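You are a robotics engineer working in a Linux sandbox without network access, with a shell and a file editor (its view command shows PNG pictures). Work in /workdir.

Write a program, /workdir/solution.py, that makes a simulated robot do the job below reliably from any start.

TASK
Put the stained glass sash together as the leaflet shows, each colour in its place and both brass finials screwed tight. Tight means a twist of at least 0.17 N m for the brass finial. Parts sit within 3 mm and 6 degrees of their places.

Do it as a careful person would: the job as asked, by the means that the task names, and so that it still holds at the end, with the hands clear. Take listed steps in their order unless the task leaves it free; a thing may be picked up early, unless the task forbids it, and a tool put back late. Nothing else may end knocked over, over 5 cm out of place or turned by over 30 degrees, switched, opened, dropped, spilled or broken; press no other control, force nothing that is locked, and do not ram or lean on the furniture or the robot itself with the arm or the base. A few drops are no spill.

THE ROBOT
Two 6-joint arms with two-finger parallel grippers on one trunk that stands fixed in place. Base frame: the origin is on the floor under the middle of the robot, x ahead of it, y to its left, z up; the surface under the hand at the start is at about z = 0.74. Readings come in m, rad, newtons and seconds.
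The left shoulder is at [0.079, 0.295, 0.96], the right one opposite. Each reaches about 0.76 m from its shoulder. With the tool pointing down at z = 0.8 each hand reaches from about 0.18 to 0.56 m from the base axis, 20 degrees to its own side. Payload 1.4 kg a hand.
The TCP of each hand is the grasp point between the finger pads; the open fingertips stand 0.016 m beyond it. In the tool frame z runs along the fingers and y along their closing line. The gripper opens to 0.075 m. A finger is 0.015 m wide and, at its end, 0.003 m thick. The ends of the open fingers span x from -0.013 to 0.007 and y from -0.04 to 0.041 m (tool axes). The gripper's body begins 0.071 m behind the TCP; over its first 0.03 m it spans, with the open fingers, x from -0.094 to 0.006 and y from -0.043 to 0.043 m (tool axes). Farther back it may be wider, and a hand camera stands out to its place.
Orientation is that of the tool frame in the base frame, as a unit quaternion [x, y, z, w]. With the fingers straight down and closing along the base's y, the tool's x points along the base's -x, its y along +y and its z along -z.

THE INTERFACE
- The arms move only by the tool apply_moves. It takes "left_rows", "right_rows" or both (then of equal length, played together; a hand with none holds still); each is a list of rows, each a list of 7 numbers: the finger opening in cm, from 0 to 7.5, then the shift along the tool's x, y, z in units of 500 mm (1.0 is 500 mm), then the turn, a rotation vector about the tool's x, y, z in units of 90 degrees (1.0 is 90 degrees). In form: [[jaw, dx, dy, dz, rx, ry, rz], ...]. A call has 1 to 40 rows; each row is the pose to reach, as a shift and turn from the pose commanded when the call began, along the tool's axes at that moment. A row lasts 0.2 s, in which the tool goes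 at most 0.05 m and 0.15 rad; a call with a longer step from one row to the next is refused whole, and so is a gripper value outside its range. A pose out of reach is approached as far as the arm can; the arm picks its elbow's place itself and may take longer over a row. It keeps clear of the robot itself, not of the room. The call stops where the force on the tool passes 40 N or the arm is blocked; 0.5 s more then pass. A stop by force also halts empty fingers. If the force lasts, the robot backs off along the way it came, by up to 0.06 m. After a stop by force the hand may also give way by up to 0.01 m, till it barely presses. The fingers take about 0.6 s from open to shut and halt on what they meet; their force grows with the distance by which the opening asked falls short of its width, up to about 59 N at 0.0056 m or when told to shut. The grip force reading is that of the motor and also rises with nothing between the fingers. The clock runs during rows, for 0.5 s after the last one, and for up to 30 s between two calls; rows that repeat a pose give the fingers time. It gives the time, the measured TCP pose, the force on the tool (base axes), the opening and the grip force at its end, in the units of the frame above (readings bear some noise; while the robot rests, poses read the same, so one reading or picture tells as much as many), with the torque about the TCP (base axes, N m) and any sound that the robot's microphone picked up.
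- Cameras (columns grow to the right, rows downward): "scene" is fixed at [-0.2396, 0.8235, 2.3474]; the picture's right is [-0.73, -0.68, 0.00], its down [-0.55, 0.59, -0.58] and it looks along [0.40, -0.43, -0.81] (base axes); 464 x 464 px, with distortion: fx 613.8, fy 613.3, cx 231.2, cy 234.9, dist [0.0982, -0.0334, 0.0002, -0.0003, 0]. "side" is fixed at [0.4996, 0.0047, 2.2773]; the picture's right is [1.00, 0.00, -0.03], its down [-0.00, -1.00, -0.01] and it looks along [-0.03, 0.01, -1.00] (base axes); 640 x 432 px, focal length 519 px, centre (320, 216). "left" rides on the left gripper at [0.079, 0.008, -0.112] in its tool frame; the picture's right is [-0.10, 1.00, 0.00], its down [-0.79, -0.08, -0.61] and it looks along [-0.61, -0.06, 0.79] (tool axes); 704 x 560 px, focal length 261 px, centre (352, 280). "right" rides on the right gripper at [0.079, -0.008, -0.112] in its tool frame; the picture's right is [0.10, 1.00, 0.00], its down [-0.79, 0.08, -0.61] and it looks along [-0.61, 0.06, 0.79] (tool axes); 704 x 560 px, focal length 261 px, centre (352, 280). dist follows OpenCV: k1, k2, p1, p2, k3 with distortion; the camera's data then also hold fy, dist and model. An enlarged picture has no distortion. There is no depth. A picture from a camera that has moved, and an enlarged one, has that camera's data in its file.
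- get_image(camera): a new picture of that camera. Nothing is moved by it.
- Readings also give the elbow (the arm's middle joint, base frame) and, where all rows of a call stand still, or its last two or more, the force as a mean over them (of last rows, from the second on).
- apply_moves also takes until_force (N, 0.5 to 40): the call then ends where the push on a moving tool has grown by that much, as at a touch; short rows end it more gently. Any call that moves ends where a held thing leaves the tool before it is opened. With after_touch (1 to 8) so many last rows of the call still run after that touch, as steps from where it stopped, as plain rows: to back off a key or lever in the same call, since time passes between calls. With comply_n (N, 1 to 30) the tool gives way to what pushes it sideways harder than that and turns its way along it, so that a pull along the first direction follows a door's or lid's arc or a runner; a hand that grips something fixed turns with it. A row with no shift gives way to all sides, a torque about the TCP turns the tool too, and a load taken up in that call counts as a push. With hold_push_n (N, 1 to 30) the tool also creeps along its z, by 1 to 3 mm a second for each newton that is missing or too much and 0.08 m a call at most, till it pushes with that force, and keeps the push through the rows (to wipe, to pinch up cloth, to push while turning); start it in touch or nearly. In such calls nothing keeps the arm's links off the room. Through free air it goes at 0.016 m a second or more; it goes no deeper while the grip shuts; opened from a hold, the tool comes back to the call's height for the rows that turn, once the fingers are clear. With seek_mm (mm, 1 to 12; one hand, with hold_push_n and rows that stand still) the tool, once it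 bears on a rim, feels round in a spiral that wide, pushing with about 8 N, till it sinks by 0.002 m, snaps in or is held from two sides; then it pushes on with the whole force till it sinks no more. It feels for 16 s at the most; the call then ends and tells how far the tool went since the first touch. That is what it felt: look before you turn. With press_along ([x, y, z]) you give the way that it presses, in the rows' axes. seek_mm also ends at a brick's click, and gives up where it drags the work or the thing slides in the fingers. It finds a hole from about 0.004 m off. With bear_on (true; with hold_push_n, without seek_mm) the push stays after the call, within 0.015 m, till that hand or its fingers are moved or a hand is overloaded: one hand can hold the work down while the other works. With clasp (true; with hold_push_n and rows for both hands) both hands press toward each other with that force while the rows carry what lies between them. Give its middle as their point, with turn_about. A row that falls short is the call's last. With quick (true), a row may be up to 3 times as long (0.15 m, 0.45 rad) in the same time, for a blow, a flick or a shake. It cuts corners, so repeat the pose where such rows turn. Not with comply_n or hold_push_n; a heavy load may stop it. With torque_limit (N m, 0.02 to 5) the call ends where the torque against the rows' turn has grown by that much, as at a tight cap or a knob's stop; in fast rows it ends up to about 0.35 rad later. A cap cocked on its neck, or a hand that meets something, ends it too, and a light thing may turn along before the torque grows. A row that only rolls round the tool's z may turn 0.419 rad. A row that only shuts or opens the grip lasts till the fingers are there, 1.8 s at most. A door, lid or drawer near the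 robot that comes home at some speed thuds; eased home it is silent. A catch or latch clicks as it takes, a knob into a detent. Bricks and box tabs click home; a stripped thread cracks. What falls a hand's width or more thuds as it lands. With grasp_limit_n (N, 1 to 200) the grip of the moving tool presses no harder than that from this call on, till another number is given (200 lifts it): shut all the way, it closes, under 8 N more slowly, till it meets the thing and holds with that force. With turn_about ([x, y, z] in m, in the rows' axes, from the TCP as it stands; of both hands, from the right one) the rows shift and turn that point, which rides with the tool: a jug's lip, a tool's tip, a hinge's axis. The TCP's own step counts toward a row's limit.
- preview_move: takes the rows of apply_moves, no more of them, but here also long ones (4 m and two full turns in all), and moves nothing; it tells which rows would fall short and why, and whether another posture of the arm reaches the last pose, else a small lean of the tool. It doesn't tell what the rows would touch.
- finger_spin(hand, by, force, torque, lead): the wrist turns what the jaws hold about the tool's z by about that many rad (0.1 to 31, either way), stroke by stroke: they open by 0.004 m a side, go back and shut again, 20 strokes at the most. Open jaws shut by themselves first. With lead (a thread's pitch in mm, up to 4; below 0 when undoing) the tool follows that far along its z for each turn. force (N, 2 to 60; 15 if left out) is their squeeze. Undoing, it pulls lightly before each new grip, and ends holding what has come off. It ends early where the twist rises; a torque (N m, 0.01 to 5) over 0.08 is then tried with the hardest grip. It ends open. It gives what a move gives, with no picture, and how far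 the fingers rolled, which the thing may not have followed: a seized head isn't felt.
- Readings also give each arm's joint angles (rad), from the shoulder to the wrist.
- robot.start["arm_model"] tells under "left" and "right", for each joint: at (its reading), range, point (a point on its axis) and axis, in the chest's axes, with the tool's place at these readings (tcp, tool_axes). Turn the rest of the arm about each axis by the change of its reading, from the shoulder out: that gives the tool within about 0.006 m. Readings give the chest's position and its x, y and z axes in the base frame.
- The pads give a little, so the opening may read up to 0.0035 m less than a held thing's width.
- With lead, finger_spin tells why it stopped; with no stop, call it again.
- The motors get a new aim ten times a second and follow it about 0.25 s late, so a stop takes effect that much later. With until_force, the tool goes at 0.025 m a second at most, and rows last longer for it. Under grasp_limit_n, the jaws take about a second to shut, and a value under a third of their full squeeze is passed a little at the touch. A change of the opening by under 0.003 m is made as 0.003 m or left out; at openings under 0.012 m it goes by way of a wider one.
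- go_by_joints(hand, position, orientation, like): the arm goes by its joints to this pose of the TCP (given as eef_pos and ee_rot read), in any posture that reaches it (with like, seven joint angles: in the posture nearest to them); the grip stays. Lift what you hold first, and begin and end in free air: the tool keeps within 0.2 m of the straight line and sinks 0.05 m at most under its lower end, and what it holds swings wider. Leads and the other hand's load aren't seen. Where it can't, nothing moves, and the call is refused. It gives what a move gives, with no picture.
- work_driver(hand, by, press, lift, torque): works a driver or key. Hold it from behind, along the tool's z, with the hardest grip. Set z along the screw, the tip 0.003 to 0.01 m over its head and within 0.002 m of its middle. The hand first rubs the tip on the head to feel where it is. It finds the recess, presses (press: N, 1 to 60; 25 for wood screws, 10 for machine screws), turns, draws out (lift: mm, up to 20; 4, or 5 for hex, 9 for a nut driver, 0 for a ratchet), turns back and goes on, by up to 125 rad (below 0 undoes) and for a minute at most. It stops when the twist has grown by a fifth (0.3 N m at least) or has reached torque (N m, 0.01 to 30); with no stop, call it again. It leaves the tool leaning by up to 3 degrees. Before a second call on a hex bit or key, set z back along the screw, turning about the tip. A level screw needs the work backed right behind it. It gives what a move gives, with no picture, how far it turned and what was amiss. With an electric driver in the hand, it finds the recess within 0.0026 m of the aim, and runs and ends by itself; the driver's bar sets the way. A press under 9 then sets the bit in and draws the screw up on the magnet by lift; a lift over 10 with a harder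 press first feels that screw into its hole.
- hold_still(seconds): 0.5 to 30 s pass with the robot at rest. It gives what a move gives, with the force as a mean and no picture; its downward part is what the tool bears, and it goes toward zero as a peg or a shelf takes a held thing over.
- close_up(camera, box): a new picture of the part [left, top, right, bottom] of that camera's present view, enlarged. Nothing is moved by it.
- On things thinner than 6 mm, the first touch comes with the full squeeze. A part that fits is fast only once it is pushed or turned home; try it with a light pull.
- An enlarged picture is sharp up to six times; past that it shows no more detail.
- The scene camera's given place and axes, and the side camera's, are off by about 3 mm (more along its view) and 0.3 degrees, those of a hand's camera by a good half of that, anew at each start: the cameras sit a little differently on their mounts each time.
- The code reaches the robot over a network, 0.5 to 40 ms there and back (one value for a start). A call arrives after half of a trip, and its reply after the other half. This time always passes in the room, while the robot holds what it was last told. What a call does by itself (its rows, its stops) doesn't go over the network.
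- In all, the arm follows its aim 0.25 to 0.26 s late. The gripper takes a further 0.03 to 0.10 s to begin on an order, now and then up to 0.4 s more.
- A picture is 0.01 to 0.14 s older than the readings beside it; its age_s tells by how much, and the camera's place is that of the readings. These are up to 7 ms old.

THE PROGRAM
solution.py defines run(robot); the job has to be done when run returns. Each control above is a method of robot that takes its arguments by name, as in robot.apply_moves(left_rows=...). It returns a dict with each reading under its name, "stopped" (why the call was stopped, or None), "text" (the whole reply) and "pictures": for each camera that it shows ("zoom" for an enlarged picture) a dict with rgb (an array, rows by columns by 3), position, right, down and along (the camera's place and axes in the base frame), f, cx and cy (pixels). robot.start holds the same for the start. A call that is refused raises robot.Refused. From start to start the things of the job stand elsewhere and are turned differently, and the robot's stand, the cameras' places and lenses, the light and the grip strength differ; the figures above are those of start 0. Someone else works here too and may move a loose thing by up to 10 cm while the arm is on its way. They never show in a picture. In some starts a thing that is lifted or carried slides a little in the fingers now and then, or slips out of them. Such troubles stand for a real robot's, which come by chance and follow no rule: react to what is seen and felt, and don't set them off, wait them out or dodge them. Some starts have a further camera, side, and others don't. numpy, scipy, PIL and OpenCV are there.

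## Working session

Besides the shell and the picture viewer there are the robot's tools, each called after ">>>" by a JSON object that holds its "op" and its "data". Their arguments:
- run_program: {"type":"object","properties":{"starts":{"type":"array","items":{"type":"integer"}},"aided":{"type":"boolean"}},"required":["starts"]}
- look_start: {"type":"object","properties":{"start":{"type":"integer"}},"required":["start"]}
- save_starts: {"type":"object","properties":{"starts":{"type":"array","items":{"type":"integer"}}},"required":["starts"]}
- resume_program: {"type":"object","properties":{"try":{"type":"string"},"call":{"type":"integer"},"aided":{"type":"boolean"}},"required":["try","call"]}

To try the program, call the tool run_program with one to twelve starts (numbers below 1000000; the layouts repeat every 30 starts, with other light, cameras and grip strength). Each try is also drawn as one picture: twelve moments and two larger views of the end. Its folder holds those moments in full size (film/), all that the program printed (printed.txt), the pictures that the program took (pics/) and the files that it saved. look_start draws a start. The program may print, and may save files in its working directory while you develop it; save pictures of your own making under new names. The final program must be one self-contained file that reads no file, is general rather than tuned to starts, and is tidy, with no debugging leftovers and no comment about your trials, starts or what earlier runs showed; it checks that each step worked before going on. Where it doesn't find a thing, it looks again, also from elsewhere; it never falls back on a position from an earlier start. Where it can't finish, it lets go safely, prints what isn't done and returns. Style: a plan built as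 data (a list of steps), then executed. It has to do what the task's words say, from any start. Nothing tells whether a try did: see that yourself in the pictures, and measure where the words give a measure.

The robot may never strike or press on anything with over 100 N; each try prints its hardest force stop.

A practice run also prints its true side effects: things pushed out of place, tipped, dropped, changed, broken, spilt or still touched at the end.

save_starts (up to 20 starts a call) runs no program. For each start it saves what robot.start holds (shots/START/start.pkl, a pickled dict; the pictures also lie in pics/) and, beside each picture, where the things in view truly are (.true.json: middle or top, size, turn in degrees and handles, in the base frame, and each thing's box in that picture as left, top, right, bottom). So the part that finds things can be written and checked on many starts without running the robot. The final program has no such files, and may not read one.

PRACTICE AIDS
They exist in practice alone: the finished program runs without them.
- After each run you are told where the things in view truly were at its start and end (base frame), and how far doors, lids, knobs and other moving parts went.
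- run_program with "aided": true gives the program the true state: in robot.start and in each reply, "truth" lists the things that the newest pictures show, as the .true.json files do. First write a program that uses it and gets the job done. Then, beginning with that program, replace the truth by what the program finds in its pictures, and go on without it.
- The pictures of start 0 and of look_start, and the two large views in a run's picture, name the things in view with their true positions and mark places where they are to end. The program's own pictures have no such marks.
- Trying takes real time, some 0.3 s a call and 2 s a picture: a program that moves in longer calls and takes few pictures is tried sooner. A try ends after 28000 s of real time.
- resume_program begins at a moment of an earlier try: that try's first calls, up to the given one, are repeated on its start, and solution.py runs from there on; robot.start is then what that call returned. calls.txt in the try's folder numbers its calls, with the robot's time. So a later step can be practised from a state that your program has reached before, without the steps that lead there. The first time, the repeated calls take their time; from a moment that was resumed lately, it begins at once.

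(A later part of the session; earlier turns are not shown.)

```bash
cd /workdir && cat src/a_geometry.py src/b_shapes.py
```

```text
"""Assembles the stained glass sash.

The program keeps a model of the table top, with the pose of every part, of both hands and of the cameras in one
Kalman filter. Pictures correct the model by fitting the parts' edges; all moves are planned in the model.
"""
import itertools
from collections import namedtuple

import cv2
import numpy as np
from scipy.linalg import block_diag
from scipy.sparse.csgraph import dijkstra
from scipy.spatial import ConvexHull
from scipy.spatial.distance import cdist
from scipy.spatial.transform import Rotation

# ---------------------------------------------------------------------------------------------------------------------
# Geometry. Lengths are in metres, angles in radians; a pose is a 4 x 4 matrix, a twist a shift and a rotation vector.

MM, DEG = 0.001, np.pi / 180
X, Y, Z = np.eye(3)
TABLE_Z = 0.74


class Trouble(Exception):
    """A step did not work out."""


def unit(v):
    return v / np.maximum(np.linalg.norm(v, axis=-1, keepdims=True), 1e-12)


def skew(v):
    return np.array([[0, -v[2], v[1]], [v[2], 0, -v[0]], [-v[1], v[0], 0]])


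def shift(v):
    """The pose (or poses) that only shifts by v."""
    v = np.asarray(v, float)
    T = np.zeros(v.shape[:-1] + (4, 4)) + np.eye(4)
    T[..., :3, 3] = v
    return T


def turn(axis, angle):
    """The pose (or poses) that only turns about a unit axis."""
    angle = np.asarray(angle, float)[..., None, None]
    K = np.pad(skew(axis), (0, 1))
    return np.eye(4) + np.sin(angle) * K + (1 - np.cos(angle)) * (K @ K)


def pose(position, rotation):
    T = shift(position)
    T[:3, :3] = rotation.as_matrix()
    return T


def inverse(T):
    out = np.zeros_like(T)
    out[..., :3, :3] = np.swapaxes(T[..., :3, :3], -1, -2)
    out[..., :3, 3] = -np.einsum("...ji,...j->...i", T[..., :3, :3], T[..., :3, 3])
    out[..., 3, 3] = 1
    return out


def apply(T, points):
    """Points (n x 3) carried by a pose, or by each of many poses."""
    return np.asarray(points, float) @ np.swapaxes(T[..., :3, :3], -1, -2) + T[..., None, :3, 3]


def as_pose(twist):
    return pose(twist[:3], Rotation.from_rotvec(twist[3:]))


def as_twist(T):
    return np.r_[T[:3, 3], Rotation.from_matrix(T[:3, :3]).as_rotvec()]


def adjoint(T):
    """Carries a twist from the axes of T to the outer axes."""
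    R = T[:3, :3]
    return np.block([[R, skew(T[:3, 3]) @ R], [np.zeros((3, 3)), R]])


def between(A, B, count):
    """Poses on the straight way from A (left out) to B."""
    step = as_twist(inverse(A) @ B)
    return np.array([A @ as_pose(step * (k + 1) / count) for k in range(count)])


def grid(*axes):
    return np.array(list(itertools.product(*axes)), float)


# ---------------------------------------------------------------------------------------------------------------------
# Kinematics of the arms, for one set of joint angles or for many at once.

SIDE = {"left": 1.0, "right": -1.0}
JOINT_LOW = np.array([-2.583, -1.536, 0.035, -1.536, 0.035, -2.059])
JOINT_HIGH = np.array([3.019, 2.059, 3.054, 1.536, 3.107, 2.059])
JOINT_ZERO = np.array([0, 0, 0, 0, np.pi / 2, 0])
LINKS = np.array([[0.02, 0, 0], [0, 0, 0.264], [-0.06, 0, 0.245], [0, 0, 0.074], [0, 0, 0], [0.044, 0, 0.1663]])
ARM_MASSES = [(1, LINKS[1] / 2, 1.2), (2, LINKS[2] / 2, 1.0), (3, LINKS[3] / 2, 0.85), (5, [0, 0, 0.066], 0.6)]


def arm_base(hand):
    return np.array([0.06, 0.3 * SIDE[hand], 0.96])


def joint_axes(hand):
    return np.array([-SIDE[hand] * Z, Y, Y, Y, -SIDE[hand] * X, -SIDE[hand] * Z])


def chain(hand, q):
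    """The poses of the six links, each at its joint, and last that of the tool."""
    T, poses = shift(arm_base(hand)), []
    for j, axis in enumerate(joint_axes(hand)):
        poses.append(T @ turn(axis, q[..., j] - JOINT_ZERO[j]))
        T = poses[-1] @ shift(LINKS[j])
    return np.stack(poses + [T], axis=-3)


def joint_twists(hand, links):
    """The twist that a turn of each joint gives the tool (6 x 6, in base axes about the base's origin)."""
    axes = np.einsum("jab,jb->ja", links[:6, :3, :3], joint_axes(hand))
    return np.vstack([np.cross(links[:6, :3, 3], axes).T, axes.T])


def joints_for(hand, T):
    """The joint angles, elbow up, that put the tool at T; NaN where T is too far away."""
    side, R = SIDE[hand], T[..., :3, :3]
    wrist = T[..., :3, 3] - R @ LINKS[5] - arm_base(hand)
    heading = np.arctan2(wrist[..., 1], wrist[..., 0])
    R = turn(Z, -heading)[..., :3, :3] @ R
    pitch = np.arctan2(R[..., 0, 2], R[..., 2, 2]) % (2 * np.pi)
    lean = np.arcsin(np.clip(R[..., 1, 2], -1, 1))
    roll = np.arctan2(R[..., 1, 0], R[..., 1, 1])
    out = np.hypot(wrist[..., 0], wrist[..., 1]) - LINKS[0, 0] - LINKS[3, 2] * np.sin(pitch)
    up = wrist[..., 2] - LINKS[3, 2] * np.cos(pitch)
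    upper, fore = np.linalg.norm(LINKS[1:3], axis=1)
    cos = (out ** 2 + up ** 2 - upper ** 2 - fore ** 2) / (2 * upper * fore)
    bend = np.arccos(np.where(np.abs(cos) <= 1, cos, np.nan))
    shoulder = np.arctan2(out, up) - np.arctan2(fore * np.sin(bend), upper + fore * cos)
    elbow = bend + np.arctan2(-LINKS[2, 0], LINKS[2, 2])
    return np.stack([-side * heading, shoulder, elbow, pitch - shoulder - elbow, np.pi / 2 + side * lean, -side * roll], -1)


def gravity_load(hand, links, masses):
    """The torque at each joint from masses, each given as link, centre and kg."""
    axes = np.einsum("...jab,jb->...ja", links[..., :6, :3, :3], joint_axes(hand))
    load = np.zeros(axes.shape[:-1])
    for k, centre, mass in masses:
        lever = apply(links[..., k, :, :], [centre]) - links[..., :6, :3, 3]
        load += (np.arange(6) <= k) * np.sum(axes * np.cross(lever, -9.81 * mass * Z), axis=-1)
    return load


# ---------------------------------------------------------------------------------------------------------------------
# The shapes of the parts. Their sizes are given in mm; each stands on its own origin, with its length along x.

TABLE, WOOD, BRASS, RED, GREEN, BLUE, YELLOW, PAPER, STEEL, HOLE, UNKNOWN = range(11)
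COLOURS = np.array([[85, 115, 138], [155, 100, 58], [170, 130, 40], [170, 30, 30], [20, 125, 60], [30, 60, 160],
                    [205, 145, 15], [205, 195, 182], [140, 140, 140], [35, 22, 12], [0, 0, 0]], float)
GLASS = {"red": RED, "green": GREEN, "blue": BLUE, "yellow": YELLOW}
RAIL_TOP, STILE_TOP, STUD_TOP, STUD_X, MORTISE_X, BAY_X, RACK_PITCH = 26, 163, 195, 136, 43.7, 87.4, 60


class Solids:
    """A union of convex solids, each given by its corners."""

    def __init__(self, clouds):
        self.hulls = [ConvexHull(cloud) for cloud in clouds]
        planes = [np.unique(np.round(hull.equations, 7) + 0.0, axis=0) for hull in self.hulls]
        self.planes, self.firsts = np.vstack(planes), np.cumsum([0] + [len(p) for p in planes[:-1]])

    def distance(self, points):
        """How far each point lies outside, at least; below zero it lies inside."""
        heights = points @ self.planes[:, :3].T + self.planes[:, 3]
        return np.maximum.reduceat(heights, self.firsts, axis=1).min(axis=1)

    def hits(self, origin, rays):
        """Where each ray first enters, as a multiple of the ray; infinite where it misses."""
        slope = rays @ self.planes[:, :3].T
        t = -(self.planes[:, :3] @ origin + self.planes[:, 3]) / np.where(np.abs(slope) < 1e-12, 1e-12, slope)
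        enter = np.maximum.reduceat(np.where(slope <= -1e-12, t, -np.inf), self.firsts, axis=1)
        leave = np.minimum.reduceat(np.where(slope > -1e-12, t, np.inf), self.firsts, axis=1)
        return np.where((enter < leave) & (leave > 0), enter, np.inf).min(axis=1)

    def edges(self):
        """Each edge as its two ends, the normals of its two faces and the number of its solid."""
        for k, hull in enumerate(self.hulls):
            for face, (corners, beside) in enumerate(zip(hull.simplices, hull.neighbors)):
                for opposite, other in enumerate(beside):
                    n1, n2 = hull.equations[[face, other], :3]
                    if other > face and n1 @ n2 < 0.99999:
                        yield (*hull.points[np.delete(corners, opposite)], n1, n2, k)


def along(a, b, spacing):
    count = max(1, int(np.linalg.norm(b - a) / spacing))
    return a + (np.arange(count)[:, None] + 0.5) / count * (b - a)


class Shape(Solids):
    """A part: its solids, a rough hull to keep clear of, and points along the edges that can show in a picture."""

    def __init__(self, material, solids, steel=(), holes=(), doubt=0.08, spacing=1.5):
        clouds = [np.asarray(cloud) * MM for cloud in (*solids, *steel)]
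        super().__init__(clouds)
        self.material, self.doubt, self.spacing = material, doubt * MM, spacing * MM
        self.rough = Solids([cloud if len(cloud) <= 8 else bounding_box(cloud) for cloud in clouds])
        self.box = bounding_box(np.vstack(clouds))
        self.centre, self.radius = self.box.mean(axis=0), np.linalg.norm(np.ptp(self.box, axis=0)) / 2
        self.skin = np.vstack([[a, *along(a, b, 8 * MM), b] for a, b, *_ in self.rough.edges()])
        self.skin = self.skin[np.unique(np.round(self.skin / (3 * MM)), axis=0, return_index=True)[1]]
        edges = [(a, b, n1, n2, material if k < len(solids) else STEEL) for a, b, n1, n2, k in self.edges()]
        for rim in holes:
            edges += [(a, b, Z, np.cross(Z, unit(b - a)), HOLE) for a, b in zip(rim * MM, np.roll(rim, -1, axis=0) * MM)]
        rows = np.array([[*point, *unit(b - a), *n1, *n2, kind, number] for number, (a, b, n1, n2, kind) in enumerate(edges)
                         for point in along(a, b, self.spacing)])
        rows = rows[(rows[:, 12] == HOLE) | self.is_crease(rows[:, :3], rows[:, 3:6], rows[:, 6:9])]
        self.points, self.tangents, self.normals1, self.normals2 = (rows[:, i:i + 3] for i in (0, 3, 6, 9))
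        self.materials, self.edge_numbers = rows[:, 12:].astype(int).T
        self.rounded = np.sum(self.normals1 * self.normals2, axis=1) > 0.85

    def is_crease(self, points, tangents, normals):
        """Tells the true edges from those that lie inside the part, or flat in one of its faces."""
        across = np.cross(tangents, normals)
        inside = sum(self.distance(points + 0.2 * MM * (np.cos(a) * normals + np.sin(a) * across)) < 0
                     for a in (np.arange(32) + 0.5) * np.pi / 16)
        return (inside != 16) & (inside < 29)


def bounding_box(points):
    return grid(*zip(points.min(axis=0), points.max(axis=0)))


def span(width, middle=0.0):
    return middle - width / 2, middle + width / 2


def lathe(profile, x=0.0, sides=16):
    return np.array([[x + r * np.cos(a), r * np.sin(a), z] for r, z in profile for a in np.arange(sides) * 2 * np.pi / sides])


def prism(xs, section):
    return np.array([[x, y, z] for x in xs for y, z in section])


def slab(length, width, height, radius):
    """A board with rounded edges."""
    ball = lathe([(radius * np.cos(a), radius * np.sin(a)) for a in np.arange(-90, 91, 30) * DEG], sides=8)
    return np.vstack([ball + c for c in grid(span(length - 2 * radius), span(width - 2 * radius), (radius, height - radius))])


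def cheeks(xs, foot, top):
    """The two walls of a groove for the glass, with its wider mouth at the top."""
    return [prism(xs, [(s * 2.5, foot), (s * 12, foot), (s * 12, top), (s * 4.5, top), (s * 2.5, top - 3.3)]) for s in (-1, 1)]


def make_shapes():
    frame = [slab(326, 70, 8, 3.5), grid(span(306), span(40), (8, RAIL_TOP))]
    upright = [grid(span(10), span(16), (0, 17)), grid(span(10), span(24), (17, 154)),
               lathe([(4.3, 154), (4.3, 159), (1.6, 164)])]
    cross_bar = [grid(span(65.7), span(6.7), (3.3, 10.7)), grid(span(76), span(4), span(7.2, 7))]
    rack = [slab(90, 170, 6, 2.9)]
    for s in (-1, 1):
        frame += [grid((s * 126.1, s * 148), span(24), (RAIL_TOP, STILE_TOP)), *cheeks((s * 121.1, s * 126.1), RAIL_TOP, STILE_TOP)]
        upright += cheeks((s * 5, s * 10), 17, 154)
        cross_bar.append(prism(span(65.7), [(s * y, z) for y, z in ((10, 0), (10, 14), (4.7, 14), (3.35, 10.7), (3.35, 3.3), (4.7, 0))]))
        rack += [grid(span(89.6), span(7.1, k * RACK_PITCH + s * 6.35), (6, 19.5)) for k in (-1, 0, 1)]
    studs = [lathe([(3, STILE_TOP), (3, STUD_TOP - 1), (2, STUD_TOP)], s * STUD_X, 12) for s in (-1, 1)]
    mortises = [grid(span(10.4, s * MORTISE_X), span(16.5), [RAIL_TOP])[[0, 2, 3, 1]] for s in (-1, 1)]
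    bores = [lathe([(r, 20)], s * x) for s in (-1, 1) for r, x in ((3.5, STUD_X), (4.5, MORTISE_X))]
    finial = [lathe([(12, 0), (12, 14), (9.1, 19), (2.6, 26.5)], sides=24), lathe([(2.6, 26.5), (0.5, 32)], sides=8)]
    leaflet = [prism(span(420), [(0, 0), (3, 0), (148, 274), (151, 274)]), grid(span(420), (0, 200), (0, 2))]
    return {"frame": Shape(WOOD, frame, studs, mortises), "upright": Shape(WOOD, upright), "cross bar": Shape(WOOD, cross_bar),
            "head rail": Shape(WOOD, [grid(span(306), span(30), (0, 20))], holes=bores),
            "finial": Shape(BRASS, finial, doubt=0.3), "rack": Shape(WOOD, rack, spacing=3),
            "block": Shape(WOOD, [grid(span(60), span(130), (0, 23))], doubt=0.3, spacing=3),
            "leaflet": Shape(PAPER, leaflet, doubt=2, spacing=10),
            **{name + " pane": Shape(glass, [grid(span(76), span(4), (0, 64))]) for name, glass in GLASS.items()}}


SHAPES = make_shapes()

# The robot as balls (x, y, z, radius). A finger is a wedge: straight on the camera's side, slanted on the other.
FINGER_Z = [-58, -51, -46, -37, -21, 0, 16]
FINGER_BACK, FINGER_THICKNESS, FINGER_FRONT = [-97, -97, -80, -60, -40, -19, -5], [38, 36, 32, 26, 18, 10, 3], 8


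def finger_balls():
    balls = []
    for z in (14.5, 11, 7, 2, -4, -12, -21, -31, -42):
        radius, back = np.interp(z, FINGER_Z, FINGER_THICKNESS) / 2, np.interp(z, FINGER_Z, FINGER_BACK)
        xs = np.linspace(back + 1.3 * radius, FINGER_FRONT - radius, int((FINGER_FRONT - back) / radius / 1.3))
        balls += [[x, radius, z, radius] for x in xs]
    for z in np.arange(10, -52, -5):
        balls += [[np.interp(z, FINGER_Z, FINGER_BACK) + 2, 1.5, z, 1.5], [FINGER_FRONT - 1.5, 1.5, z, 1.5]]
    return np.array(balls + [[x, y, -58, 9] for x in np.linspace(-92, 0, 7) for y in (9, 29)]) * MM


FINGER_BALLS = finger_balls()
HAND_BALLS = np.vstack([grid(np.linspace(-88, -3, 5), (-31, -10, 10, 31), [-75], [16]), grid([-44], [0], (-110, -140), [36]),
                        [[-80, 0, -100, 20]]]) * MM
CAMERA_BALLS = np.vstack([grid(np.arange(-5, 70, 14), [0], [-122], [9]), [[88, 0, -122, 25]]]) * MM
ARM_BALLS = [(1, LINKS[1], 5, 0.05), (2, LINKS[2], 7, 0.042), (3, LINKS[3], 2, 0.04)]


def hand_balls(opening):
    finger = FINGER_BALLS + [0, opening / 2, 0, 0]
    return np.vstack([finger, finger * [1, -1, 1, 1], HAND_BALLS, CAMERA_BALLS])


def arm_balls(links):
    """The centres and radii of the balls that make up an arm without its hand."""
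    centres = [apply(links[..., k, :, :], np.linspace(link / count, link, count)) for k, link, count, _ in ARM_BALLS]
    return np.concatenate(centres, axis=-2), np.concatenate([[radius] * count for _, _, count, radius in ARM_BALLS])
```

```bash
cd /workdir && cat src/c_model.py src/d_arm.py
```

```text
# ---------------------------------------------------------------------------------------------------------------------
# The model: bodies whose poses hang on each other, and the filter that holds the corrections to these poses.

class Filter:
    def __init__(self):
        self.mean, self.covariance = np.zeros(0), np.zeros((0, 0))

    def extend(self, sigma):
        """Adds unknowns with these standard deviations and gives their places."""
        size, more = len(self.mean), len(sigma)
        self.mean, self.covariance = np.pad(self.mean, (0, more)), np.pad(self.covariance, (0, more))
        self.fade(slice(size, size + more), 0, np.diag(np.square(sigma)))
        return slice(size, size + more)

    def fade(self, places, keep, noise):
        """Keeps that share of some unknowns, and adds noise to them."""
        self.mean[places] *= keep
        self.covariance[places] *= keep
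        self.covariance[:, places] *= keep
        self.covariance[places, places] += noise


def doubt(shifts, turns):
    """The standard deviations of a twist, from mm and degrees."""
    return np.r_[np.broadcast_to(shifts, 3) * MM, np.broadcast_to(turns, 3) * DEG]


class Body:
    """A part or a camera. Its pose is held relative to what carries it: the table (None), another body or a hand."""

    def __init__(self, filter_, kind, carrier, local, sigma):
        self.filter, self.kind, self.shape = filter_, kind, SHAPES.get(kind)
        self.carrier, self.local, self.places = carrier, local, filter_.extend(sigma)

    def __str__(self):
        return self.kind

    def relative(self):
        return self.local @ as_pose(self.filter.mean[self.places])

    def pose(self):
        return self.carrier.pose() @ self.relative() if self.carrier else self.relative()

    def centre(self):
        return apply(self.pose(), [self.shape.centre])[0]

    def jacobian(self):
        """The twist of the body for a change of each unknown."""
        J = self.carrier.jacobian() if self.carrier else np.zeros((6, len(self.filter.mean)))
        J[:, self.places] += adjoint(self.pose())
        return J

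    def put(self, carrier, local, sigma):
        """Starts afresh from a new pose."""
        self.carrier, self.local = carrier, local
        self.filter.fade(self.places, 0, np.diag(np.square(sigma)))

    def loosen(self, sigma, pivot=None):
        """Allows that the body has moved, by a twist about its centre or about a pose given in its axes."""
        self.local, self.filter.mean[self.places] = self.relative(), 0
        spread = adjoint(shift(self.shape.centre) if pivot is None else pivot) * sigma
        self.filter.fade(self.places, 1, spread @ spread.T)

    def rides_on(self, other):
        return self is other or isinstance(self.carrier, Body) and self.carrier.rides_on(other)


def table_doubt(T, slide, yaw):
    """The doubt, in its own axes, of a body that rests on the table."""
    vertical = np.abs(T[2, :3]) > 0.7
    return doubt(np.where(vertical, 0.02, slide), np.where(vertical, yaw, 0.01))


# ---------------------------------------------------------------------------------------------------------------------
# Seeing: the edges of the bodies are looked for near where the model has them, from coarse to fine.

SEEN_WELL, SEEN_AT_ALL, FINEST = 0.24, 0.15, 0.8


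class View:
    def __init__(self, picture, camera):
        self.camera, self.f, self.rgb = camera, picture["f"], np.ascontiguousarray(picture["rgb"])
        self.middle, self.size = np.array([picture["cx"], picture["cy"]]) - 0.5, np.array(self.rgb.shape[1::-1])

    def project(self, points):
        """Pixels and depths of points of the room."""
        local = apply(inverse(self.camera.pose()), points)
        return local[..., :2] / np.maximum(local[..., 2:], 1e-3) * self.f + self.middle, local[..., 2]

    def shows(self, pixels, depths):
        return (depths > 0.03) & np.all((pixels > 4) & (pixels < self.size - 5), axis=-1)

    def rays(self, pixels):
        return np.column_stack([(pixels - self.middle) / self.f, np.ones(len(pixels))]) @ self.camera.pose()[:3, :3].T


class Camera(Body):
    def __init__(self, filter_, name, arm, picture, sigma):
        T = pose(picture["position"], Rotation.from_matrix(np.column_stack([picture[k] for k in ("right", "down", "along")])))
        super().__init__(filter_, name, arm, inverse(chain(name, arm.q)[6]) @ T if arm else T, sigma)
        self.whole = View(picture, self)


def ball_hits(origin, rays, balls):
    """Where each ray first meets one of the balls, as a multiple of the ray."""
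    centres, length = balls[:, :3] - origin, np.linalg.norm(rays, axis=1, keepdims=True)
    ahead = rays @ centres.T / length
    inside = balls[:, 3] ** 2 - np.sum(centres ** 2, axis=1) + ahead ** 2
    return np.where((inside > 0) & (ahead > 0), ahead - np.sqrt(np.abs(inside)), np.inf).min(axis=1) / length[:, 0]


class Outline:
    """The edges of one body that one view should show, and the changes of colour found across them."""

    def __init__(self, view, body, scene, plain):
        self.view, self.body = view, body
        shape, T, C = body.shape, body.pose(), view.camera.pose()
        points = apply(T, shape.points)
        pixels, depths = view.project(points)
        sight = shape.points - apply(inverse(T), [C[:3, 3]])
        front1, front2 = (np.sum(normals * sight, axis=1) < 0 for normals in (shape.normals1, shape.normals2))
        chosen = np.flatnonzero(view.shows(pixels, depths) & np.where(shape.rounded, front1 != front2, front1 | front2))
        if len(chosen):
            pitch = shape.spacing * view.f / np.median(depths[chosen])
            chosen = chosen[::max(1, int(4 / pitch), len(chosen) // 900)]
        rays = points[chosen] - C[:3, 3]
        chosen = chosen[scene.cast(view.camera, rays)[0] > 1 - 0.7 * MM / np.linalg.norm(rays, axis=1)]
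        tangents = view.project(points[chosen] + 0.1 * MM * shape.tangents[chosen] @ T[:3, :3].T)[0] - pixels[chosen]
        usable = np.linalg.norm(tangents, axis=1) * depths[chosen] / view.f > 0.03 * MM
        normals = unit(tangents) @ [[0, 1], [-1, 0]]
        before, after = (scene.cast(view.camera, view.rays(pixels[chosen] + s * normals))[1] for s in (-2, 2))
        change = COLOURS[after] - COLOURS[before]
        change -= change.mean(axis=1, keepdims=True)
        signed = (np.linalg.norm(change, axis=1) > 35) & (before != UNKNOWN) & (after != UNKNOWN) & (shape.materials[chosen] < STEEL)
        hole = shape.materials[chosen] == HOLE
        inward = view.project(points[chosen] + 0.1 * MM * shape.normals2[chosen] @ T[:3, :3].T)[0] - pixels[chosen]
        change[hole] = np.sign(np.sum(inward * normals, axis=1))[hole, None] * (COLOURS[HOLE] - COLOURS[WOOD])
        signed |= hole
        usable &= signed | plain
        chosen, self.normals, self.change, self.signed = (a[usable] for a in (chosen, normals, unit(change), signed))
        self.pixels, self.scale = pixels[chosen], view.f / depths[chosen]
        self.edges = np.unique(shape.edge_numbers[chosen], return_inverse=True)[1]
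        slope = -np.sum(self.normals * (self.pixels - view.middle), axis=1) / view.f
        push = np.column_stack([self.normals, slope]) * self.scale[:, None] @ C[:3, :3].T @ T[:3, :3]
        self.rows = np.hstack([push, np.cross(shape.points[chosen], push)])
        self.jacobian = adjoint(inverse(T)) @ (body.jacobian() - view.camera.jacobian())

    def spread(self):
        """By how many pixels the edges may lie off."""
        covariance = self.jacobian @ self.body.filter.covariance @ self.jacobian.T
        return np.sqrt(np.percentile(np.sum(self.rows @ covariance * self.rows, axis=1), 80))

    def probe(self, sigma):
        """Finds the three strongest changes of colour across each edge point."""
        steps = np.arange(-int(2 * sigma) - 4, int(2 * sigma) + 5)
        profile = 0.0
        for aside in (-2, 0, 2):
            at = (self.pixels + aside * self.normals @ [[0, 1], [-1, 0]])[:, None] + steps[:, None] * self.normals[:, None]
            profile += cv2.remap(self.view.rgb, at.astype(np.float32), None, cv2.INTER_LINEAR, None, cv2.BORDER_REPLICATE) / 3
        slope = profile[:, 2:] - profile[:, :-2]
        score = np.where(self.signed[:, None], np.einsum("nsc,nc->ns", slope, self.change), np.linalg.norm(slope, axis=2) / 2)
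        a, b, c = score[:, :-2], score[:, 1:-1], score[:, 2:]
        offsets = steps[2:-2] + np.clip((a - c) / np.minimum(a - 2 * b + c, -1e-6) / 2, -0.5, 0.5)
        strengths = np.where((b > a) & (b >= c) & (b > 3), b * b / (b * b + 144), 0)
        best = np.argsort(-strengths, axis=1)[:, :3]
        self.offsets, self.strengths = np.take_along_axis(offsets, best, 1), np.take_along_axis(strengths, best, 1)
        self.sigma = sigma

    def evidence(self, twist):
        """What the edges near a twist of the body say of it, as information matrix and vector; each edge may be biased."""
        likely = self.strengths * np.exp(-((self.offsets - (self.rows @ twist)[:, None]) / self.sigma) ** 2 / 2)
        total = likely.sum(axis=1)
        offsets, self.weights = np.sum(likely * self.offsets, axis=1) / (total + 1e-9), total / (total + 0.3)
        weights = self.weights / self.sigma ** 2 / 2
        table = np.column_stack([self.rows, offsets])
        sums = np.stack([np.bincount(self.edges, weights * column) for column in table.T], axis=1)
        bias = (self.body.shape.doubt * self.scale.mean()) ** 2 + (0.3 * self.sigma) ** 2
        joint = table.T * weights @ table - sums.T / (np.bincount(self.edges, weights) + 1 / bias) @ sums
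        return joint[:6, :6], joint[:6, 6]

    def coverage(self):
        """How well the edges that were found, and all of them, fix each direction; those between colours count the most."""
        ways = unit(self.rows[:, :3])
        weighted = ways.T * np.where(self.signed, 1, 0.2)
        return np.array([weighted * self.weights @ ways, weighted @ ways])


def support(coverage):
    """The share of the edges that were found, in the direction for which it is least."""
    found, expected = coverage
    floor = (0.01 * np.trace(expected) + 2) * np.eye(3)
    return np.linalg.eigvals(np.linalg.solve(expected + floor, found + floor * np.trace(found) / np.trace(expected))).real.min()


def fit(scene, views, bodies):
    """Corrects the model by the edges of these bodies in these views; tells for each body in sight how well it fits."""
    state, prior = scene.filter, scene.filter.mean.copy()
    sigmas = {}
    for view, body in itertools.product(views, bodies):
        outline = Outline(view, body, scene, True)
        if len(outline.rows) >= 12:
            sigmas[view, body] = np.clip(1.3 * outline.spread(), 2 * FINEST, 30)
    supports = {}
    while sigmas:
        outlines = [Outline(view, body, scene, sigma < 4) for (view, body), sigma in sigmas.items()]
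        outlines = [outline for outline in outlines if len(outline.rows) >= 8]
        for outline in outlines:
            outline.probe(sigmas[outline.view, outline.body])
        last = max(sigmas.values()) <= FINEST
        twists = [np.zeros(6)] * len(outlines)
        start = state.mean.copy()
        for round_ in range(6):
            found = [outline.evidence(twist) for outline, twist in zip(outlines, twists)]
            if last and round_ == 4:
                supports = {body: support(sum(outline.coverage() for outline in outlines if outline.body is body))
                            for body in {outline.body for outline in outlines}}
                found = [pair for pair, outline in zip(found, outlines) if supports[outline.body] > SEEN_AT_ALL]
                outlines = [outline for outline in outlines if supports[outline.body] > SEEN_AT_ALL]
            if not outlines:
                state.mean, gain = prior.copy(), None
                break
            H = np.vstack([outline.jacobian for outline in outlines])
            A, b = block_diag(*[matrix for matrix, _ in found]), np.concatenate([vector for _, vector in found])
            HP = H @ state.covariance
            gain = np.linalg.solve(np.eye(len(b)) + HP @ H.T @ A, HP).T
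            state.mean = prior + gain @ (b - A @ H @ (prior - start))
            twists = (H @ (state.mean - start)).reshape(-1, 6)
        if last:
            if gain is not None:
                covariance = state.covariance - gain @ A @ HP
                state.covariance = (covariance + covariance.T) / 2
            break
        sigmas = {pair: max(FINEST, 0.5 * sigma) for pair, sigma in sigmas.items()}
    return supports


# ---------------------------------------------------------------------------------------------------------------------
# An arm. Its true pose differs from the readings by joint offsets, sag and play, all of which the filter learns, and its
# joints trail their aim by their friction, which each move allows for.

FRICTION = np.array([3.5, 11, 8, 6.5, 7.5, 7]) / 1000
SMALLEST_STEP = np.array([0.4, 4, 3, 3, 4, 4]) / 1000
PLAY = np.array([2.4, 0, 0, 0, 1.3, 1]) / 1000
SAG = np.array([0, 1.5, 2, 10, 10, 10]) / 1000
ARM_DOUBT = np.r_[[0.03] * 6, SAG * 0.6, PLAY * 0.5, [8 * MM, 3 * MM, 3 * MM], doubt(3, 0.5)]
DRIFT_DOUBT = doubt(1.2, 0.3)
JOINT_MARGIN = np.array([0.05, 0.05, 0.32, 0.03, 0.3, 0.05])
STIFFNESS = np.array([80, 80, 80, 40, 12, 12])
OPEN = 0.075


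def strides(hand, path):
    """The length of each step of a path of joint angles, with a turn of 3 rad counting as a metre."""
    tools = chain(hand, path)[:, 6]
    steps = inverse(tools[:-1]) @ tools[1:]
    turns = np.maximum(Rotation.from_matrix(steps[:, :3, :3]).magnitude(), np.abs(np.diff(path, axis=0)).max(axis=1))
    return np.maximum(np.linalg.norm(steps[:, :3, 3], axis=1), turns / 3) + 1e-9


class Arm:
    def __init__(self, robot, filter_, hand):
        self.robot, self.filter, self.hand, self.remembered, self.burden = robot, filter_, hand, {}, []
        self.places, self.drift = filter_.extend(ARM_DOUBT), filter_.extend(DRIFT_DOUBT)
        self.q, self.slack = np.delete(robot.start[hand + "_joint angles"], 2), np.zeros(6)
        self.read(robot.start)
        self.aim, self.jaw, self.lags, self.astray = self.q, self.width, np.array([-FRICTION, FRICTION]), True
        self.camera = Camera(filter_, hand, self, robot.start["pictures"][hand], doubt(1.3, 0.2))

    def __str__(self):
        return self.hand + " hand"

    def read(self, reply):
        """Takes the joint angles from a reply, refined by the tool's position, which is given more finely."""
        q = np.delete(reply[self.hand + "_joint angles"], 2)
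        links = chain(self.hand, q)
        J = (adjoint(shift(-links[6, :3, 3])) @ joint_twists(self.hand, links))[:3]
        q += J.T @ np.linalg.solve(J @ J.T + 0.02 * np.eye(3), reply[self.hand + "_eef_pos"] - links[6, :3, 3])
        keep = np.exp(-np.linalg.norm(q - self.q) / 0.4)
        self.filter.fade(self.drift, keep, (1 - keep ** 2) * np.diag(DRIFT_DOUBT ** 2))
        self.slack = np.clip(self.slack + (q - self.q) / np.maximum(PLAY, 1e-6), -1, 1)
        self.q, self.width, self.reply = q, reply[self.hand + "_grip_width"], reply

    def errors(self, q):
        """What has to be added to read joint angles, and the errors of the base's and of the tool's pose."""
        offset, sag, play, base, tool = np.split(self.filter.mean[self.places], [6, 12, 18, 21])
        joints = offset + (SAG + sag) * gravity_load(self.hand, chain(self.hand, q), ARM_MASSES + self.burden) - (PLAY + play) * self.slack
        return joints, shift(base), as_pose(tool + self.filter.mean[self.drift])

    def links(self, q):
        joints, base, tool = self.errors(q)
        links = base @ chain(self.hand, q + joints)
        links[..., 6, :, :] = links[..., 6, :, :] @ tool
        return links

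    def present(self):
        """The true poses of the links as the arm stands."""
        key = self.q.tobytes() + self.filter.mean[self.places.start:self.drift.stop].tobytes()
        if key not in self.remembered:
            self.remembered = {key: self.links(self.q)}
        return self.remembered[key]

    def pose(self):
        return self.present()[6]

    def jacobian(self):
        tool, joints = adjoint(self.pose()), joint_twists(self.hand, self.present())
        J = np.zeros((6, len(self.filter.mean)))
        load = gravity_load(self.hand, self.present(), ARM_MASSES + self.burden)
        J[:, self.places] = np.hstack([joints, joints * load, -joints * self.slack, np.eye(6, 3), tool])
        J[:, self.drift] = tool
        return J

    def solve(self, T, margin=1.0):
        """The read joint angles at which the tool truly is at T; NaN where the arm can't get there."""
        _, base, tool = self.errors(self.q)
        q = joints_for(self.hand, inverse(base) @ T @ inverse(tool))
        reached = ~np.isnan(q).any(axis=-1)
        q[reached] -= self.errors(q[reached])[0]
        inside = np.all((q > JOINT_LOW + margin * JOINT_MARGIN) & (q < JOINT_HIGH - margin * JOINT_MARGIN), axis=-1)
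        return np.where(inside[..., None], q, np.nan)

    def balls(self, q=None):
        """The balls that make up the arm as it stands, or in another posture."""
        hand, links = hand_balls(self.width), self.present() if q is None else self.links(q)
        return np.vstack([np.column_stack([apply(links[6], hand[:, :3]), hand[:, 3]]), np.column_stack(arm_balls(links))])

    def send(self, aims, **options):
        """Moves the aim through these joint angles, a row for each."""
        starts = np.vstack([self.aim, aims[:-1]])
        counts = np.ceil(strides(self.hand, np.vstack([self.aim, aims])) / 0.047).astype(int)
        aims = np.vstack([np.linspace(start, aim, count + 1)[1:] for start, aim, count in zip(starts, aims, counts)])
        for part in np.array_split(aims, (len(aims) + 39) // 40):
            steps = inverse(chain(self.hand, self.aim)[6]) @ chain(self.hand, part)[:, 6]
            rows = [[100 * self.jaw, *(as_twist(step) / np.repeat([0.5, np.pi / 2], 3)).tolist()] for step in steps]
            self.read(self.robot.apply_moves(**{self.hand + "_rows": rows}, **options))
            self.aim = part[-1]
            if self.reply["stopped"]:
                self.aim, self.astray = self.q, True
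                raise Trouble(f"the {self} was stopped: {self.reply['stopped']}")

    def resume(self):
        """After a stop the aim isn't known exactly; a move by the joints, in free air, sets it anew."""
        T = chain(self.hand, self.q)[6]
        self.aim = self.q
        self.read(self.robot.go_by_joints(hand=self.hand, position=T[:3, 3].tolist(), like=np.insert(self.q, 2, 0).tolist(),
                                          orientation=Rotation.from_matrix(T[:3, :3]).as_quat().tolist()))
        self.astray = False

    def follow(self, path, pace, learn=True):
        """Goes along a path of joint angles from where the arm is, by about pace a row at the most."""
        path = np.vstack([self.q, path])
        effort = np.r_[0, np.cumsum(strides(self.hand, path))]
        count = int(np.ceil(effort[-1] / pace)) + 2 * (effort[-1] > 2 * pace)
        speeds = np.minimum(1, np.minimum(np.arange(count) + 1, count - np.arange(count)) / 2.5)
        stations = np.column_stack([np.interp(np.cumsum(speeds) / speeds.sum() * effort[-1], effort, joint) for joint in path.T])
        droop = gravity_load(self.hand, chain(self.hand, stations), self.burden) / STIFFNESS
        start, lag, aims = self.q, self.aim - self.q + droop[0], stations - droop
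        for aim, step in zip(aims, np.diff(stations, axis=0, prepend=[start])):
            lag = np.clip(lag + 8 * step, *self.lags)
            aim += lag
        self.send(np.clip(aims, JOINT_LOW + 0.005, JOINT_HIGH - 0.005))
        if learn:
            way = stations[-1] - stations[max(0, count - 4)] if count > 3 else stations[-1] - start
            asked = np.array([way < -SMALLEST_STEP, way > SMALLEST_STEP])
            self.lags += asked * 0.4 * np.clip(self.aim - self.q + droop[-1] - self.lags, -FRICTION, FRICTION)
            self.lags = self.lags.mean(axis=0) + np.outer([-1, 1], np.maximum(np.diff(self.lags, axis=0)[0] / 2, 0.5 * FRICTION))

    def glide(self, T, pace=0.012, learn=True):
        """Goes in a straight line."""
        path = self.solve(between(self.pose(), T, 12), margin=0.2)
        if np.isnan(path[-1]).any():
            raise Trouble(f"the {self} can't reach that far")
        self.follow(path[~np.isnan(path).any(axis=1)], pace, learn)

    def steer(self, T, point=(0, 0, 0), yaw_weight=0.04, pace=0.004, learn=True):
        """Takes a short step to T. Joints that would have too little to do stay; the others keep the point over its place."""
        here, there = apply(self.pose(), [point])[0], apply(T, [point])[0]
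        weights = np.array([1, 1, 0.15, 0.04, 0.04, yaw_weight])
        error = weights * np.r_[there - here, as_twist(T @ inverse(self.pose()))[3:]]
        J = weights[:, None] * (adjoint(shift(-here)) @ joint_twists(self.hand, self.present()))
        free = np.ones(6, bool)
        for _ in range(3):
            step = np.linalg.solve((J * free).T @ (J * free) + 1e-5 * np.eye(6), (J * free).T @ error)
            free &= (np.abs(step) > SMALLEST_STEP) & (self.q + step > JOINT_LOW + FRICTION) & (self.q + step < JOINT_HIGH - FRICTION)
        if free.any():
            self.follow([self.q + free * (step + PLAY * (np.sign(step) - self.slack))], pace, learn)

    def press(self, force, point):
        """Pushes with a force at a point of the tool, for a moment, and lets the tool go where it is pushed."""
        at = apply(self.pose(), [point])[0]
        torques = (adjoint(shift(-at)) @ joint_twists(self.hand, self.present()))[:3].T @ force
        rest = self.q - gravity_load(self.hand, self.present(), self.burden) / STIFFNESS + self.lags.mean(axis=0)
        self.send(rest + np.outer([0.5, 1, 1], torques / STIFFNESS))

    def miss(self, T, point=(0, 0, 0)):
        """The way that a point of the tool still has to go."""
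        return apply(T, [point])[0] - apply(self.pose(), [point])[0]

    def grip(self, opening, force=200):
        self.jaw = min(opening, OPEN)
        self.send(self.aim[None], grasp_limit_n=force)
```

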